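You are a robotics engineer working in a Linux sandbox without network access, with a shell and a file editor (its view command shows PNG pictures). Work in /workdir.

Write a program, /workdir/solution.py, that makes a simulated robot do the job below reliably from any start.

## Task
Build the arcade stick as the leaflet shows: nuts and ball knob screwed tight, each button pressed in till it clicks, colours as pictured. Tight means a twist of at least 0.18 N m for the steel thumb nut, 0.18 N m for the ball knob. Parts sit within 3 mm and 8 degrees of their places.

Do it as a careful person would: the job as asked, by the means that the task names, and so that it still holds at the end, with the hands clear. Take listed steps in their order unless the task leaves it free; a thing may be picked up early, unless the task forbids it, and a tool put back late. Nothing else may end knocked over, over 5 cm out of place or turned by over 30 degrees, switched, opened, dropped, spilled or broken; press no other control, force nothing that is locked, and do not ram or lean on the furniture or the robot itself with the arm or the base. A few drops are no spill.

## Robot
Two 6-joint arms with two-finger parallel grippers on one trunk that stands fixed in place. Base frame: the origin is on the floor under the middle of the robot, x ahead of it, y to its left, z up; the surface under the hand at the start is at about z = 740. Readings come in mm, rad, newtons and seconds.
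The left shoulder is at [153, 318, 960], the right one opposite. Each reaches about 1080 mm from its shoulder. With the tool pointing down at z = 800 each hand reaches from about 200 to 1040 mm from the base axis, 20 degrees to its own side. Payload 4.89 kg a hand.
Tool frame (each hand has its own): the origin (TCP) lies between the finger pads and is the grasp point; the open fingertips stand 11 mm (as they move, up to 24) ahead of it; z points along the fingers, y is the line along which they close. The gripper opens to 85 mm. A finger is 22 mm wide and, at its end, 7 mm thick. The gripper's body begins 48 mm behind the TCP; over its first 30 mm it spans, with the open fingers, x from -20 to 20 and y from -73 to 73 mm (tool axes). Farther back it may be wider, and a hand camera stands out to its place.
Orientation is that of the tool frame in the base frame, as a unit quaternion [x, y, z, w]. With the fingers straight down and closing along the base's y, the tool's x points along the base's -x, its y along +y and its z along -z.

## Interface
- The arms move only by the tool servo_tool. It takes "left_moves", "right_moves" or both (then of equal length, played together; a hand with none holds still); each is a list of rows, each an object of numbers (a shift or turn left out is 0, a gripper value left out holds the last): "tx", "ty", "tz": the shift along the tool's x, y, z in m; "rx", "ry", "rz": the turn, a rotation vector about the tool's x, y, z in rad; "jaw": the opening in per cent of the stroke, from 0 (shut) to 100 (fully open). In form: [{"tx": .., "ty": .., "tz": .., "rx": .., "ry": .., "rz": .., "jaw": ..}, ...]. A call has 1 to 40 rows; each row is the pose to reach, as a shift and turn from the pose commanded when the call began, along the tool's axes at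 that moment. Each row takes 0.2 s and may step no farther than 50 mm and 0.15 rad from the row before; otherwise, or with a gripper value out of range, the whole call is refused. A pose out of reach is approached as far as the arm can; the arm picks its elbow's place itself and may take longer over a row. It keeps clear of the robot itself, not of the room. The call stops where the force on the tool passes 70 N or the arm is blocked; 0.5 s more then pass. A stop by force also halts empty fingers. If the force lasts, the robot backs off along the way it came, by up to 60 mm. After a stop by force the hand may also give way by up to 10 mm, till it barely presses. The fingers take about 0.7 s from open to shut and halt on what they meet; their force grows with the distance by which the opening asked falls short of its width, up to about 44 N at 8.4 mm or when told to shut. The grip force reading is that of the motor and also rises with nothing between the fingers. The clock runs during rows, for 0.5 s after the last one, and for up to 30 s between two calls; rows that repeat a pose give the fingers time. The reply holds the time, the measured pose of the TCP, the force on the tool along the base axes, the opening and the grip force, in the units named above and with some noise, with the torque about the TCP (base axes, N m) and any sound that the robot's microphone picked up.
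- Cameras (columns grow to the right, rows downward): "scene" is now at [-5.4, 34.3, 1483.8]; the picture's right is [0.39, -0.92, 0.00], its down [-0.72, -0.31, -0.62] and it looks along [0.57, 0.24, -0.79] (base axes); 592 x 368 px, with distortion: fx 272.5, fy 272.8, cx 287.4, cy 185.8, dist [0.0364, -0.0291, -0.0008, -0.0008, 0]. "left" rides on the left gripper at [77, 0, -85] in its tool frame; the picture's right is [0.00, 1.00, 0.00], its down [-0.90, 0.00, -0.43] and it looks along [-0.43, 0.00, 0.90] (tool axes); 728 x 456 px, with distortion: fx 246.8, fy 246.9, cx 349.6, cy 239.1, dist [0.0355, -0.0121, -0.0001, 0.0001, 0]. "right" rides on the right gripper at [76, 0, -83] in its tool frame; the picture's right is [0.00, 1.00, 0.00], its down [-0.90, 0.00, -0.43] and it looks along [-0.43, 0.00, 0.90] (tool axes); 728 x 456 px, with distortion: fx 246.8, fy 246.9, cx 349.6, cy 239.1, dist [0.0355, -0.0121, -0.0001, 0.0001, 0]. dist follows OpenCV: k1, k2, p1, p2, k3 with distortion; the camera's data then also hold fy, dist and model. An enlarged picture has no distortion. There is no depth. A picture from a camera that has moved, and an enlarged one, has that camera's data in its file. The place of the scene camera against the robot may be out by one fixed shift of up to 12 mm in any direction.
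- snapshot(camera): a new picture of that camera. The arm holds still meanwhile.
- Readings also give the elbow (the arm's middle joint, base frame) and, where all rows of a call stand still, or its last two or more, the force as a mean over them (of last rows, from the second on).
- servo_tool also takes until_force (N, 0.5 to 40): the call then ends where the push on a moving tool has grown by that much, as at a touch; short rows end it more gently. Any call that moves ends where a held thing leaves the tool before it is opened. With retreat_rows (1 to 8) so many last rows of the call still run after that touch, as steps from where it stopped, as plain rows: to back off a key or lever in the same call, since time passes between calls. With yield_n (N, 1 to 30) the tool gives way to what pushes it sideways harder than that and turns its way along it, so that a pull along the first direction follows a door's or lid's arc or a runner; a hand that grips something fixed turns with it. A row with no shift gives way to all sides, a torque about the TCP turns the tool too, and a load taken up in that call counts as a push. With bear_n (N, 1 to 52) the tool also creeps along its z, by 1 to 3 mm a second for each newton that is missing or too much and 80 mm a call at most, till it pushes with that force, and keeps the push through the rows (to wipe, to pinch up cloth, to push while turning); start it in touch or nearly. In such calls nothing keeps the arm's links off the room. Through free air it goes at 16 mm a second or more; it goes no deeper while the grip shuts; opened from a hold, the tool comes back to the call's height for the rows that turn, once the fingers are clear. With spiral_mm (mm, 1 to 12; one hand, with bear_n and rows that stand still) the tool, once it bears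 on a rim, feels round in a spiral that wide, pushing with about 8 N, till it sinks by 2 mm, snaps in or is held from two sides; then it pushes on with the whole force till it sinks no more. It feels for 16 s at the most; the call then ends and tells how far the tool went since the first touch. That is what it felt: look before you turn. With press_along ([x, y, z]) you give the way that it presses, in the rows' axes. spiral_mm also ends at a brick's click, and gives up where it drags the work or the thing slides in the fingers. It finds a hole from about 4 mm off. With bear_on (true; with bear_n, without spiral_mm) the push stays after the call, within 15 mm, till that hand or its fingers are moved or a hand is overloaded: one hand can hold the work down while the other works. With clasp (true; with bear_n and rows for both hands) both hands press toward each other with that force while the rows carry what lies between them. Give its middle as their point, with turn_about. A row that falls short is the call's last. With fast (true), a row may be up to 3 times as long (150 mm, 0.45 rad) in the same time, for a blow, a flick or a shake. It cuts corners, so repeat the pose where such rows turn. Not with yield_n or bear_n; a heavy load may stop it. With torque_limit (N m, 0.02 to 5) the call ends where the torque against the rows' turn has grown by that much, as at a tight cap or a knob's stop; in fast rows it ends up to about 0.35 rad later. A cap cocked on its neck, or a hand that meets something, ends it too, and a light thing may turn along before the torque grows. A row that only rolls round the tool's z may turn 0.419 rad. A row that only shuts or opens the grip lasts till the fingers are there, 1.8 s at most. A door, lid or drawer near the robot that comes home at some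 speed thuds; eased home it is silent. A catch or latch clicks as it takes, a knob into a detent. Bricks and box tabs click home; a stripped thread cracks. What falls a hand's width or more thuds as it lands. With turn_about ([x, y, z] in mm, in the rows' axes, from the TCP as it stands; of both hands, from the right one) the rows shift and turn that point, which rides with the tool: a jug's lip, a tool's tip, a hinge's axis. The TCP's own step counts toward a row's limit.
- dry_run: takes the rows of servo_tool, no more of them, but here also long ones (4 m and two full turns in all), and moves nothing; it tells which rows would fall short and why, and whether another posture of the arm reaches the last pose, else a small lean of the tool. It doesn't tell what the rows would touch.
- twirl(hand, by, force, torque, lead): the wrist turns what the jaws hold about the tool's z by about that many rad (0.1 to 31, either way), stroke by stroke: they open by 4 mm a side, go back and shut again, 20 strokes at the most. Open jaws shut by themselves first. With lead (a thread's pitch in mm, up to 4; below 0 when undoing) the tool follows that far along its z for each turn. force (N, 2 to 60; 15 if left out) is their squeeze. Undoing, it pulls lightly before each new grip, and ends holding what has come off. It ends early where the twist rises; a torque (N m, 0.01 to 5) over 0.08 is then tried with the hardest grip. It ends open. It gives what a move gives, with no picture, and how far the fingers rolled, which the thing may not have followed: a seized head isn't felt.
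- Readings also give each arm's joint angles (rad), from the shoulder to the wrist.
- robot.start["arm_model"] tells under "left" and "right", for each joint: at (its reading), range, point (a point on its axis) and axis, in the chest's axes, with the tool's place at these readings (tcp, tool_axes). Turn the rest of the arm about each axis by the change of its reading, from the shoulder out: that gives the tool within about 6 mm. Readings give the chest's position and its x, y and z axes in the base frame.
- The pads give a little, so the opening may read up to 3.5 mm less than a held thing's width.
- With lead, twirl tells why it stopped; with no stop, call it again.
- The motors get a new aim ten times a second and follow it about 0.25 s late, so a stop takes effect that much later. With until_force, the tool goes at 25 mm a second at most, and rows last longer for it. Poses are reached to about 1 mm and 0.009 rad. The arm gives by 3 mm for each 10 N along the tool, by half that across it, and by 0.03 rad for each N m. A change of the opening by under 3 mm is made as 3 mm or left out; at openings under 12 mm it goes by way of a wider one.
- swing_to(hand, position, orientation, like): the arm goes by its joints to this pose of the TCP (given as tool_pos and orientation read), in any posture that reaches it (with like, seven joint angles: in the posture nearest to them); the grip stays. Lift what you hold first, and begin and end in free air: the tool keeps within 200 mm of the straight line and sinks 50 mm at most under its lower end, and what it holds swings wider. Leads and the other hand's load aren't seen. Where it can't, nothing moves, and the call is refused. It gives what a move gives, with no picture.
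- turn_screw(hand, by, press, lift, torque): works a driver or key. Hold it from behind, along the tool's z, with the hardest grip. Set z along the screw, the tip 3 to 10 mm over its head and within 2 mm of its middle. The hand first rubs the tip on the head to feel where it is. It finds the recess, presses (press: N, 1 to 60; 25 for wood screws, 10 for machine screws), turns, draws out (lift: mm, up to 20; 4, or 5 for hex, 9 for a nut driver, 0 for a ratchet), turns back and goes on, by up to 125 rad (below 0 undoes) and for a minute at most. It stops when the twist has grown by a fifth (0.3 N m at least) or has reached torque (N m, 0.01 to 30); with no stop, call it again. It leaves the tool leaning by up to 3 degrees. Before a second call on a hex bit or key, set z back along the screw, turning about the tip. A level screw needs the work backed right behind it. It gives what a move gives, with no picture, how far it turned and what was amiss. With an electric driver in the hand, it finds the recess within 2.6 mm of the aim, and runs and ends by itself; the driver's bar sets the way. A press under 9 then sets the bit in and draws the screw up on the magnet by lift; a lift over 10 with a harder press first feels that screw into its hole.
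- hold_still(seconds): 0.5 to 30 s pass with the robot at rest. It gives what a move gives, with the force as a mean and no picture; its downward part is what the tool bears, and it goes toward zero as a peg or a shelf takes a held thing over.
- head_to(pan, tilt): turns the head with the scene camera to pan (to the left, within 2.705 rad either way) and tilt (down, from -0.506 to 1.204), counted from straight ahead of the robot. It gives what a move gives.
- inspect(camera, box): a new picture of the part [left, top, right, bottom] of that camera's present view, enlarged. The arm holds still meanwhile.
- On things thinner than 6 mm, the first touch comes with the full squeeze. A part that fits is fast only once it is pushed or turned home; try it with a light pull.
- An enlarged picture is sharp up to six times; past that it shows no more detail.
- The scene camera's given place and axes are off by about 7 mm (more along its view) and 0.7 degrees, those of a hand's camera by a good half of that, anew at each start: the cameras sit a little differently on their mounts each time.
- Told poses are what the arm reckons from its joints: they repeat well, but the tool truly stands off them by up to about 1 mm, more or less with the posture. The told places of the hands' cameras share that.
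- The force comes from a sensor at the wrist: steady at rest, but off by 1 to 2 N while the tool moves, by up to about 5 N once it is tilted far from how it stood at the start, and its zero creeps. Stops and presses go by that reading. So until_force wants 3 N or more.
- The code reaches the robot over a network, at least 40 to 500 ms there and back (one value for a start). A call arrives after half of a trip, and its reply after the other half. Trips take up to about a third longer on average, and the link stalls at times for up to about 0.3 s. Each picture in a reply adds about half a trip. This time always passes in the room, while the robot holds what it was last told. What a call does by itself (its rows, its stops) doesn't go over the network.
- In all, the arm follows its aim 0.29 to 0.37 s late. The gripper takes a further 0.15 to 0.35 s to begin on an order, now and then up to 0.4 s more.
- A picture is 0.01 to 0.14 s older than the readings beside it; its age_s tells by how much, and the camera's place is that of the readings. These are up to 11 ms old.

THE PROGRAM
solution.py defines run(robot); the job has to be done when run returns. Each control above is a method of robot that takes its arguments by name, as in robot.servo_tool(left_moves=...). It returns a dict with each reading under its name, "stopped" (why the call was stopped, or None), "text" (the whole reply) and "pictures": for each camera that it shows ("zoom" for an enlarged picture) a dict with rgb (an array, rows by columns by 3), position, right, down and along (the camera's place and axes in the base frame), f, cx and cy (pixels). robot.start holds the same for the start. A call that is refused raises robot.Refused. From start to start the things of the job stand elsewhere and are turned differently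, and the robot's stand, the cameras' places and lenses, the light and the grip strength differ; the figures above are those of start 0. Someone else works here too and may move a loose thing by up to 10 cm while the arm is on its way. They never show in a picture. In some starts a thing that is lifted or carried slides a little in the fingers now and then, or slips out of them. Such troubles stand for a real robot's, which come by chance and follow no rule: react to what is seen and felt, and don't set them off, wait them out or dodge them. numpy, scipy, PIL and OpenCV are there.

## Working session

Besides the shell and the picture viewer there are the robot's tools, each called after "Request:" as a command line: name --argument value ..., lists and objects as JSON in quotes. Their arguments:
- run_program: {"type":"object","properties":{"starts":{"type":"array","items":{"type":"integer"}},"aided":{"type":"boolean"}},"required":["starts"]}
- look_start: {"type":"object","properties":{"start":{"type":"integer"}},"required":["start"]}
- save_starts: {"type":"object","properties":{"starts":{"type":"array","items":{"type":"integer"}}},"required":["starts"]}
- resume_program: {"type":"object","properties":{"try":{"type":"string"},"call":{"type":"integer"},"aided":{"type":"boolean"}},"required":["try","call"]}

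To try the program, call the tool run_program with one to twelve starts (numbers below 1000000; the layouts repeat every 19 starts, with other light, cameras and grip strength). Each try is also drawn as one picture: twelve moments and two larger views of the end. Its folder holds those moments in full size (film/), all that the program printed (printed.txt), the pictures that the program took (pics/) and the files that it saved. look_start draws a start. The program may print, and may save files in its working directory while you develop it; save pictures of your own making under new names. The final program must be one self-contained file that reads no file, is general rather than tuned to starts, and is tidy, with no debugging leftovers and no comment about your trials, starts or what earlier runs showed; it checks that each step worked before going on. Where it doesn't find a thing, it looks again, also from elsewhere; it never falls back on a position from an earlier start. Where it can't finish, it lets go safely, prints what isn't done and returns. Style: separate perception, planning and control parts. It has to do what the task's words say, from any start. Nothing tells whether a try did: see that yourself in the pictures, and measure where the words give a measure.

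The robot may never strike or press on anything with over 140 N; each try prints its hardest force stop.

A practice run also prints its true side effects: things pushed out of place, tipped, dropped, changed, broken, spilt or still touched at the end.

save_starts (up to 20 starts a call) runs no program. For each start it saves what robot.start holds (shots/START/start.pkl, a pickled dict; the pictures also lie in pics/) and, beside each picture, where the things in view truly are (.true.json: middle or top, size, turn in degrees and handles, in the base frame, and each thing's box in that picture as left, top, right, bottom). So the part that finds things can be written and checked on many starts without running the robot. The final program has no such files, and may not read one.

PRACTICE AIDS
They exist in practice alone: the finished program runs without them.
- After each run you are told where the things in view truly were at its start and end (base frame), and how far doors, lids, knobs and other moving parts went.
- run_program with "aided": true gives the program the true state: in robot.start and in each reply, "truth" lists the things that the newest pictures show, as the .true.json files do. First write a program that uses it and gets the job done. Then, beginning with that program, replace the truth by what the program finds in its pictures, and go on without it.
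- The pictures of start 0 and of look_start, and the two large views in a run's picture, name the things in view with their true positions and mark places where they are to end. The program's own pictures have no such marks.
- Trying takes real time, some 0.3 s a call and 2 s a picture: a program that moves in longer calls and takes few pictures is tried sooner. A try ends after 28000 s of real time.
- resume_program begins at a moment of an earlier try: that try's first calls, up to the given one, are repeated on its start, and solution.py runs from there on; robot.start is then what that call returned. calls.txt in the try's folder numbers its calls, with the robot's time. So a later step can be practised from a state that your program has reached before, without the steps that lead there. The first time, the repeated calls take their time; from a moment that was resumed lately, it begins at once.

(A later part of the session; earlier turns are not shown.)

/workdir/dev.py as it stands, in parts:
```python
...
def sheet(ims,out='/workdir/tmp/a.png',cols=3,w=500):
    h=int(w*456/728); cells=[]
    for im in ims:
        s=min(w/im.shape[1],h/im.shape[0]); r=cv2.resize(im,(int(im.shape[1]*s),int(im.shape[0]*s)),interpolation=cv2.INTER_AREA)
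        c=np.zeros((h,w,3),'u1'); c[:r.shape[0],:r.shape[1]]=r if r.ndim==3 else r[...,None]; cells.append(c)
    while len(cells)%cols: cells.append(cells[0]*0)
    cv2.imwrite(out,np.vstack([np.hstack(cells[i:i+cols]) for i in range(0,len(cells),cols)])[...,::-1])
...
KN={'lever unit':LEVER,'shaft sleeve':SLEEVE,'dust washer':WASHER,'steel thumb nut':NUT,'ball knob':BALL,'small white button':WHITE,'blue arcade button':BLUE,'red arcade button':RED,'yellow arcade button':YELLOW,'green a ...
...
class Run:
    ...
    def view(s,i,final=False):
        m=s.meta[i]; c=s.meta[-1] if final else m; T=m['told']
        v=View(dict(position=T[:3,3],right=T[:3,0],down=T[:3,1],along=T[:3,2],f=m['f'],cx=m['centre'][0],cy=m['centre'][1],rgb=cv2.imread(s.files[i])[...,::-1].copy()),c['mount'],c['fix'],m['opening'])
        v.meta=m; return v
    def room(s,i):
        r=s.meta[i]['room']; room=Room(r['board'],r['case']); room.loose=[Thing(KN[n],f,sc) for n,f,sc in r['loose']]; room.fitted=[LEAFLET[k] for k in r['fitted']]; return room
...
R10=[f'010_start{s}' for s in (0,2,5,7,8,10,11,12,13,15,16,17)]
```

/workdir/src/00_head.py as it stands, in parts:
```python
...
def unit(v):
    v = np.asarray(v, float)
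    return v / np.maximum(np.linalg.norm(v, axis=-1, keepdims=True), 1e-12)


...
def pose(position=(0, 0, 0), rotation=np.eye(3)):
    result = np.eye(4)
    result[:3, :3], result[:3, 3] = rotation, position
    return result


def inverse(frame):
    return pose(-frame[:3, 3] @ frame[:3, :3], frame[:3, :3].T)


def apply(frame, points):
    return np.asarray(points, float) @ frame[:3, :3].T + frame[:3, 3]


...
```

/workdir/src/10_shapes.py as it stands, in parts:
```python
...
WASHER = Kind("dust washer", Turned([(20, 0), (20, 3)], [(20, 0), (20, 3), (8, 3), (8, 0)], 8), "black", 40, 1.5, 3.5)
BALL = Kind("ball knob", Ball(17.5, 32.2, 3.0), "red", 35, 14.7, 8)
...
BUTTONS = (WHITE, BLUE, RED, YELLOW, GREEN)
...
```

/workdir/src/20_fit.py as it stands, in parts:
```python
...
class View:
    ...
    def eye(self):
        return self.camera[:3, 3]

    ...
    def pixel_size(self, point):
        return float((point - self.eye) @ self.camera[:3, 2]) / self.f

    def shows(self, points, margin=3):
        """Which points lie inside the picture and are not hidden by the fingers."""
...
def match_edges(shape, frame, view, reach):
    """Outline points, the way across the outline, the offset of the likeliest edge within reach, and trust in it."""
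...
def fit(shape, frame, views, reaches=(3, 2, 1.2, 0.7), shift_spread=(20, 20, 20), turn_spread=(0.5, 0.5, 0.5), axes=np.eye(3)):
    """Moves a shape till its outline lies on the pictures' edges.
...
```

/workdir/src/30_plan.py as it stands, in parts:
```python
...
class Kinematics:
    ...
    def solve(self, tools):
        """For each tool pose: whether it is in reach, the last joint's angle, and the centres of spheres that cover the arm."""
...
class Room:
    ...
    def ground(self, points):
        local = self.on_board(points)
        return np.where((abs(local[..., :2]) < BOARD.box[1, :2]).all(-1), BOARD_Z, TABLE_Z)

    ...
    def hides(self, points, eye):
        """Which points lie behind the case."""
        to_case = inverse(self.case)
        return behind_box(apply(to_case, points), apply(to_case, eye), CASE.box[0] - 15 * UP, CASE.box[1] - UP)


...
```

View /workdir/tmp/a.png

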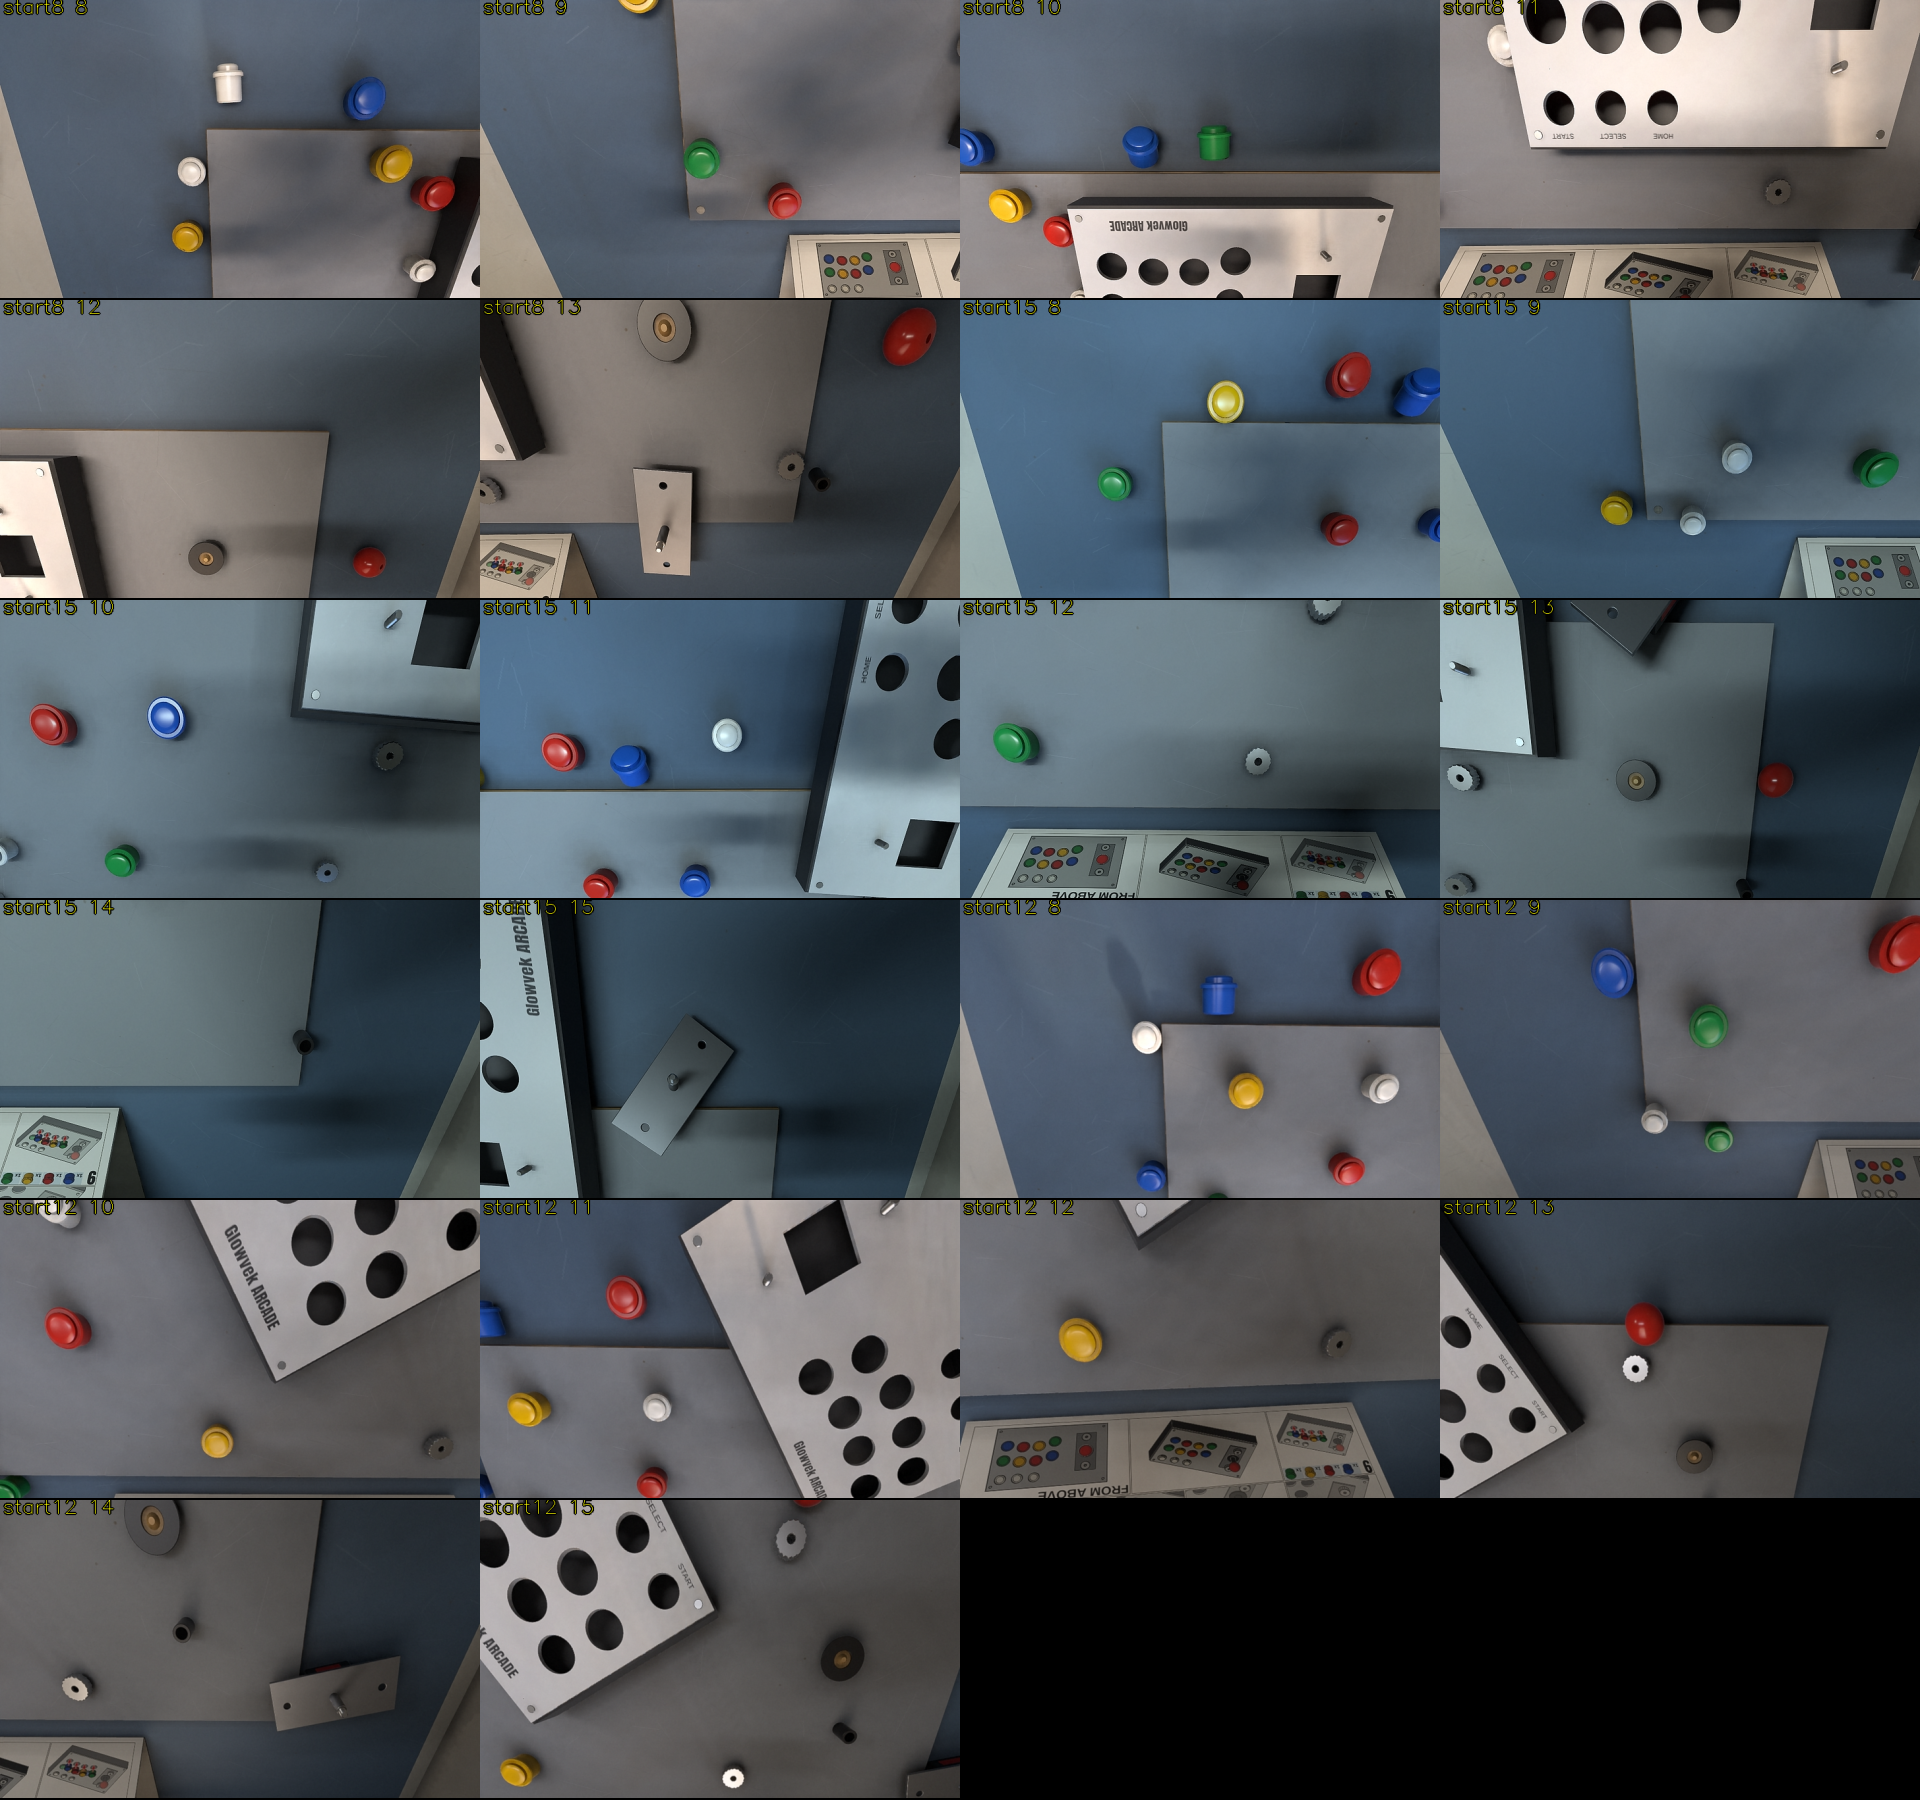

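```bash
cd /workdir; cat > tmp/dims.py <<'E'
import os,sys; sys.path.insert(0,'/workdir')
from dev import *
# mean edge strength in the (r,z) half plane of each kind, over many views of upright parts
acc={}
for n in R10:
    r=Run(n); V=[r.view(i,True) for i in range(8,len(r.meta))]; room=r.room(-1)
    seen={}
    for v in V:
        for t in v.meta['truth']:
            if t['name'] in KN and t['tilt']==0 and 'lever' not in t['name']: seen[tuple(t['centre'])]=t
    for t in seen.values():
        k=KN[t['name']]; c=np.array(t['centre']); z=764 if k is WASHER else float(room.ground(c))
        if abs(t['foot_top_z'][0]-z)>1: continue
        F=pose([c[0],c[1],z])
        vs=[v for v in V if v.shows(apply(F,k.shape.hull)).all() and v.pixel_size(c)<0.55 and not room.hides(apply(F,k.shape.hull),v.eye).any()]
        if not vs: continue
        key='big' if k in BUTTONS[1:] else k.name
        for v in vs:
            G=fit(k.shape,F,[v],(1.5,1,0.7),(1,1,0.01),(1e-3,)*3)
            acc.setdefault(key,[]).append((k,G,v))
        
    for key in acc:
        for j,e in enumerate(acc[key]):
            if len(e)!=3: continue
            k,G,v=e; eye=apply(inverse(G),v.eye); out=[]
            if k is BALL:
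                P,A,O,T=match_edges(k.shape,G,v,0.9); rad=unit(P-apply(G,k.shape.middle)); out.append((np.c_[(A*rad).sum(1),A[:,2]],O,T))
            else:
                L=apply(inverse(G),match_edges(k.shape,G,v,0.9)[0]); P,A,O,T=match_edges(k.shape,G,v,0.9); rr=np.hypot(L[:,0],L[:,1]); rad=unit(L*[1,1,0])
                out=(np.round(rr,2),np.round(L[:,2],2),(A*rad).sum(1),A[:,2],O,T)
            acc[key][j]=(k,out,G[:2,3]-np.round(G[:2,3]),0)
    del V
for key,l in acc.items():
    print(key,len(l))
    if l[0][0] is BALL:
        J,O,T=(np.concatenate([e[1][0][i] for e in l]) for i in range(3)); print(np.linalg.lstsq(J*T[:,None],O*T,rcond=None)[0]); continue
    rr,zz,a,b,O,T=(np.concatenate([e[1][i] for e in l]) for i in range(6))
    for r0,z0 in sorted(set(zip(rr,zz))):
        m=(rr==r0)&(zz==z0)
        if m.sum()<60: continue
        w=T[m]; J=np.c_[a[m],b[m]]; x=np.zeros(2)
        for _ in range(8):
            ww=w/(1+((O[m]-J@x)/0.2)**2); x=np.linalg.solve(J.T*ww@J+1e-3*np.eye(2),J.T@(ww*O[m]))
        print('   r %.2f z %.2f n %d trust %.2f dr,dz'%(r0,z0,m.sum(),w.mean()),x,'mad %.2f'%np.median(abs(O[m]-J@x)))
E
time python3 tmp/dims.py; python3 - <<'E'
import os; os.chdir('/workdir')
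from dev import *
L=pickle.load(open('runs/007_start2/log.pkl','rb'))
ims=[(255*(e['pic']['rgb']/255.)**0.6).astype('u1') for e in L if e['tag'] in('green_side','white_side','nut_side','lever_hand')]+[(255*(L[i]['pic']['rgb']/255.)**0.6).astype('u1') for i in (22,6)]
sheet([i[40:400,150:600] if k else i for k,i in enumerate(ims)],cols=3,w=640)
E
```

```text
shaft sleeve 48
   r 5.20 z 0.00 n 332 trust 0.67 dr,dz [-0.3   0.45] mad 0.17
   r 5.20 z 29.50 n 1200 trust 0.97 dr,dz [-0.21 -0.23] mad 0.15
   r 7.25 z 0.00 n 814 trust 0.84 dr,dz [0.05 0.2 ] mad 0.12
   r 7.25 z 0.64 n 96 trust 0.89 dr,dz [-0.02  0.03] mad 0.11
   r 7.25 z 1.92 n 96 trust 0.91 dr,dz [-0.03  0.03] mad 0.12
   r 7.25 z 3.21 n 96 trust 0.91 dr,dz [-0.03  0.05] mad 0.15
   r 7.25 z 4.49 n 96 trust 0.91 dr,dz [-0.03  0.05] mad 0.14
   r 7.25 z 5.77 n 96 trust 0.92 dr,dz [-0.04  0.04] mad 0.13
   r 7.25 z 7.05 n 96 trust 0.93 dr,dz [-0.04  0.05] mad 0.13
   r 7.25 z 8.34 n 96 trust 0.93 dr,dz [-0.06  0.04] mad 0.14
   r 7.25 z 9.62 n 96 trust 0.93 dr,dz [-0.07  0.05] mad 0.12
   r 7.25 z 10.90 n 96 trust 0.93 dr,dz [-0.06  0.05] mad 0.12
   r 7.25 z 12.18 n 96 trust 0.92 dr,dz [-0.03  0.04] mad 0.11
   r 7.25 z 13.47 n 96 trust 0.92 dr,dz [-0.03  0.04] mad 0.11
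   r 7.25 z 14.75 n 96 trust 0.92 dr,dz [-0.03  0.04] mad 0.08
   r 7.25 z 16.03 n 96 trust 0.93 dr,dz [-0.02  0.01] mad 0.09
   r 7.25 z 17.32 n 96 trust 0.95 dr,dz [ 0.   -0.01] mad 0.09
   r 7.25 z 18.60 n 96 trust 0.95 dr,dz [ 0.01 -0.02] mad 0.09
   r 7.25 z 19.88 n 96 trust 0.95 dr,dz [ 0.02 -0.02] mad 0.11
   r 7.25 z 21.16 n 96 trust 0.95 dr,dz [ 0.05 -0.02] mad 0.11
   r 7.25 z 22.45 n 96 trust 0.96 dr,dz [ 0.07 -0.01] mad 0.09
   r 7.25 z 23.73 n 96 trust 0.96 dr,dz [ 0.09 -0.02] mad 0.09
   r 7.25 z 25.01 n 96 trust 0.96 dr,dz [ 0.12 -0.03] mad 0.09
   r 7.25 z 26.29 n 96 trust 0.96 dr,dz [ 0.15 -0.03] mad 0.11
   r 7.25 z 27.58 n 96 trust 0.96 dr,dz [ 0.14 -0.05] mad 0.11
   r 7.25 z 28.86 n 96 trust 0.96 dr,dz [ 0.14 -0.06] mad 0.13
   r 7.25 z 29.50 n 1680 trust 0.93 dr,dz [ 0.13 -0.24] mad 0.15
dust washer 48
   r 8.00 z 0.00 n 681 trust 0.99 dr,dz [-0.06  0.24] mad 0.14
   r 8.00 z 3.00 n 1200 trust 0.97 dr,dz [-0.01 -0.12] mad 0.20
   r 20.00 z 0.00 n 1172 trust 0.76 dr,dz [-0.06  0.34] mad 0.16
   r 20.00 z 0.75 n 64 trust 0.93 dr,dz [-0.01  0.  ] mad 0.11
   r 20.00 z 2.25 n 64 trust 0.96 dr,dz [0.01 0.  ] mad 0.10
   r 20.00 z 3.00 n 2976 trust 0.96 dr,dz [-0.12 -0.24] mad 0.14
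thumb nut 99
   r 3.70 z -0.00 n 550 trust 0.63 dr,dz [ 0.06 -0.43] mad 0.52
   r 3.70 z 15.00 n 2079 trust 0.87 dr,dz [-0.15 -0.58] mad 0.28
   r 12.60 z 4.00 n 3107 trust 0.66 dr,dz [-0.1  -0.03] mad 0.34
   r 12.60 z 4.55 n 198 trust 0.74 dr,dz [-0.03  0.02] mad 0.22
   r 12.60 z 5.65 n 198 trust 0.73 dr,dz [-0.01  0.02] mad 0.18
   r 12.60 z 6.75 n 198 trust 0.76 dr,dz [-0.01  0.03] mad 0.19
   r 12.60 z 7.85 n 198 trust 0.78 dr,dz [-0.    0.03] mad 0.21
   r 12.60 z 8.95 n 198 trust 0.79 dr,dz [-0.02  0.03] mad 0.23
   r 12.60 z 10.05 n 198 trust 0.79 dr,dz [-0.    0.02] mad 0.24
   r 12.60 z 11.15 n 198 trust 0.80 dr,dz [-0.02  0.01] mad 0.25
   r 12.60 z 12.25 n 198 trust 0.81 dr,dz [0.01 0.  ] mad 0.23
   r 12.60 z 13.35 n 198 trust 0.79 dr,dz [-0.01 -0.02] mad 0.22
   r 12.60 z 14.45 n 198 trust 0.80 dr,dz [-0.03 -0.01] mad 0.23
   r 12.60 z 15.00 n 7026 trust 0.65 dr,dz [-0.2  -0.34] mad 0.37
ball knob 53
[-0.19 -0.03]
big 272
   r 12.30 z 23.50 n 4419 trust 0.95 dr,dz [0.09 0.01] mad 0.15
   r 12.30 z 24.42 n 330 trust 0.94 dr,dz [-0.06 -0.1 ] mad 0.24
   r 12.30 z 24.43 n 208 trust 0.95 dr,dz [ 0.06 -0.07] mad 0.25
   r 12.30 z 26.27 n 415 trust 0.93 dr,dz [-0.04 -0.14] mad 0.24
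   r 12.30 z 26.28 n 123 trust 0.94 dr,dz [-0.06 -0.04] mad 0.28
   r 12.30 z 27.20 n 10324 trust 0.88 dr,dz [-0.07  0.1 ] mad 0.14
   r 14.70 z 1.50 n 2128 trust 0.84 dr,dz [-0.2   0.08] mad 0.15
   r 14.70 z 2.53 n 114 trust 0.80 dr,dz [-0.25  0.04] mad 0.29
   r 14.70 z 4.58 n 118 trust 0.84 dr,dz [-0.1   0.04] mad 0.31
   r 14.70 z 6.64 n 76 trust 0.90 dr,dz [-0.09  0.01] mad 0.25
   r 14.70 z 8.69 n 60 trust 0.88 dr,dz [-0.03  0.01] mad 0.30
   r 16.50 z 20.00 n 5472 trust 0.93 dr,dz [0.03 1.74] mad 0.09
   r 16.50 z 21.35 n 492 trust 0.98 dr,dz [0.04 0.02] mad 0.06
   r 16.50 z 22.70 n 13777 trust 0.95 dr,dz [ 0.09 -0.38] mad 0.09
white button 40
   r 9.30 z 23.50 n 539 trust 0.95 dr,dz [0.18 0.02] mad 0.22
   r 9.30 z 26.27 n 73 trust 0.94 dr,dz [-0.24  0.  ] mad 0.18
   r 9.30 z 27.20 n 1153 trust 0.82 dr,dz [-0.13  0.02] mad 0.18
   r 11.70 z 1.50 n 300 trust 0.80 dr,dz [-0.08  0.36] mad 0.12
   r 13.50 z 20.00 n 720 trust 0.96 dr,dz [0.04 0.68] mad 0.09
   r 13.50 z 21.35 n 80 trust 1.00 dr,dz [0.12 0.01] mad 0.05
   r 13.50 z 22.70 n 1658 trust 0.98 dr,dz [ 0.16 -0.35] mad 0.07
real	0m24.246s
user	0m23.597s
sys	0m0.582s
```

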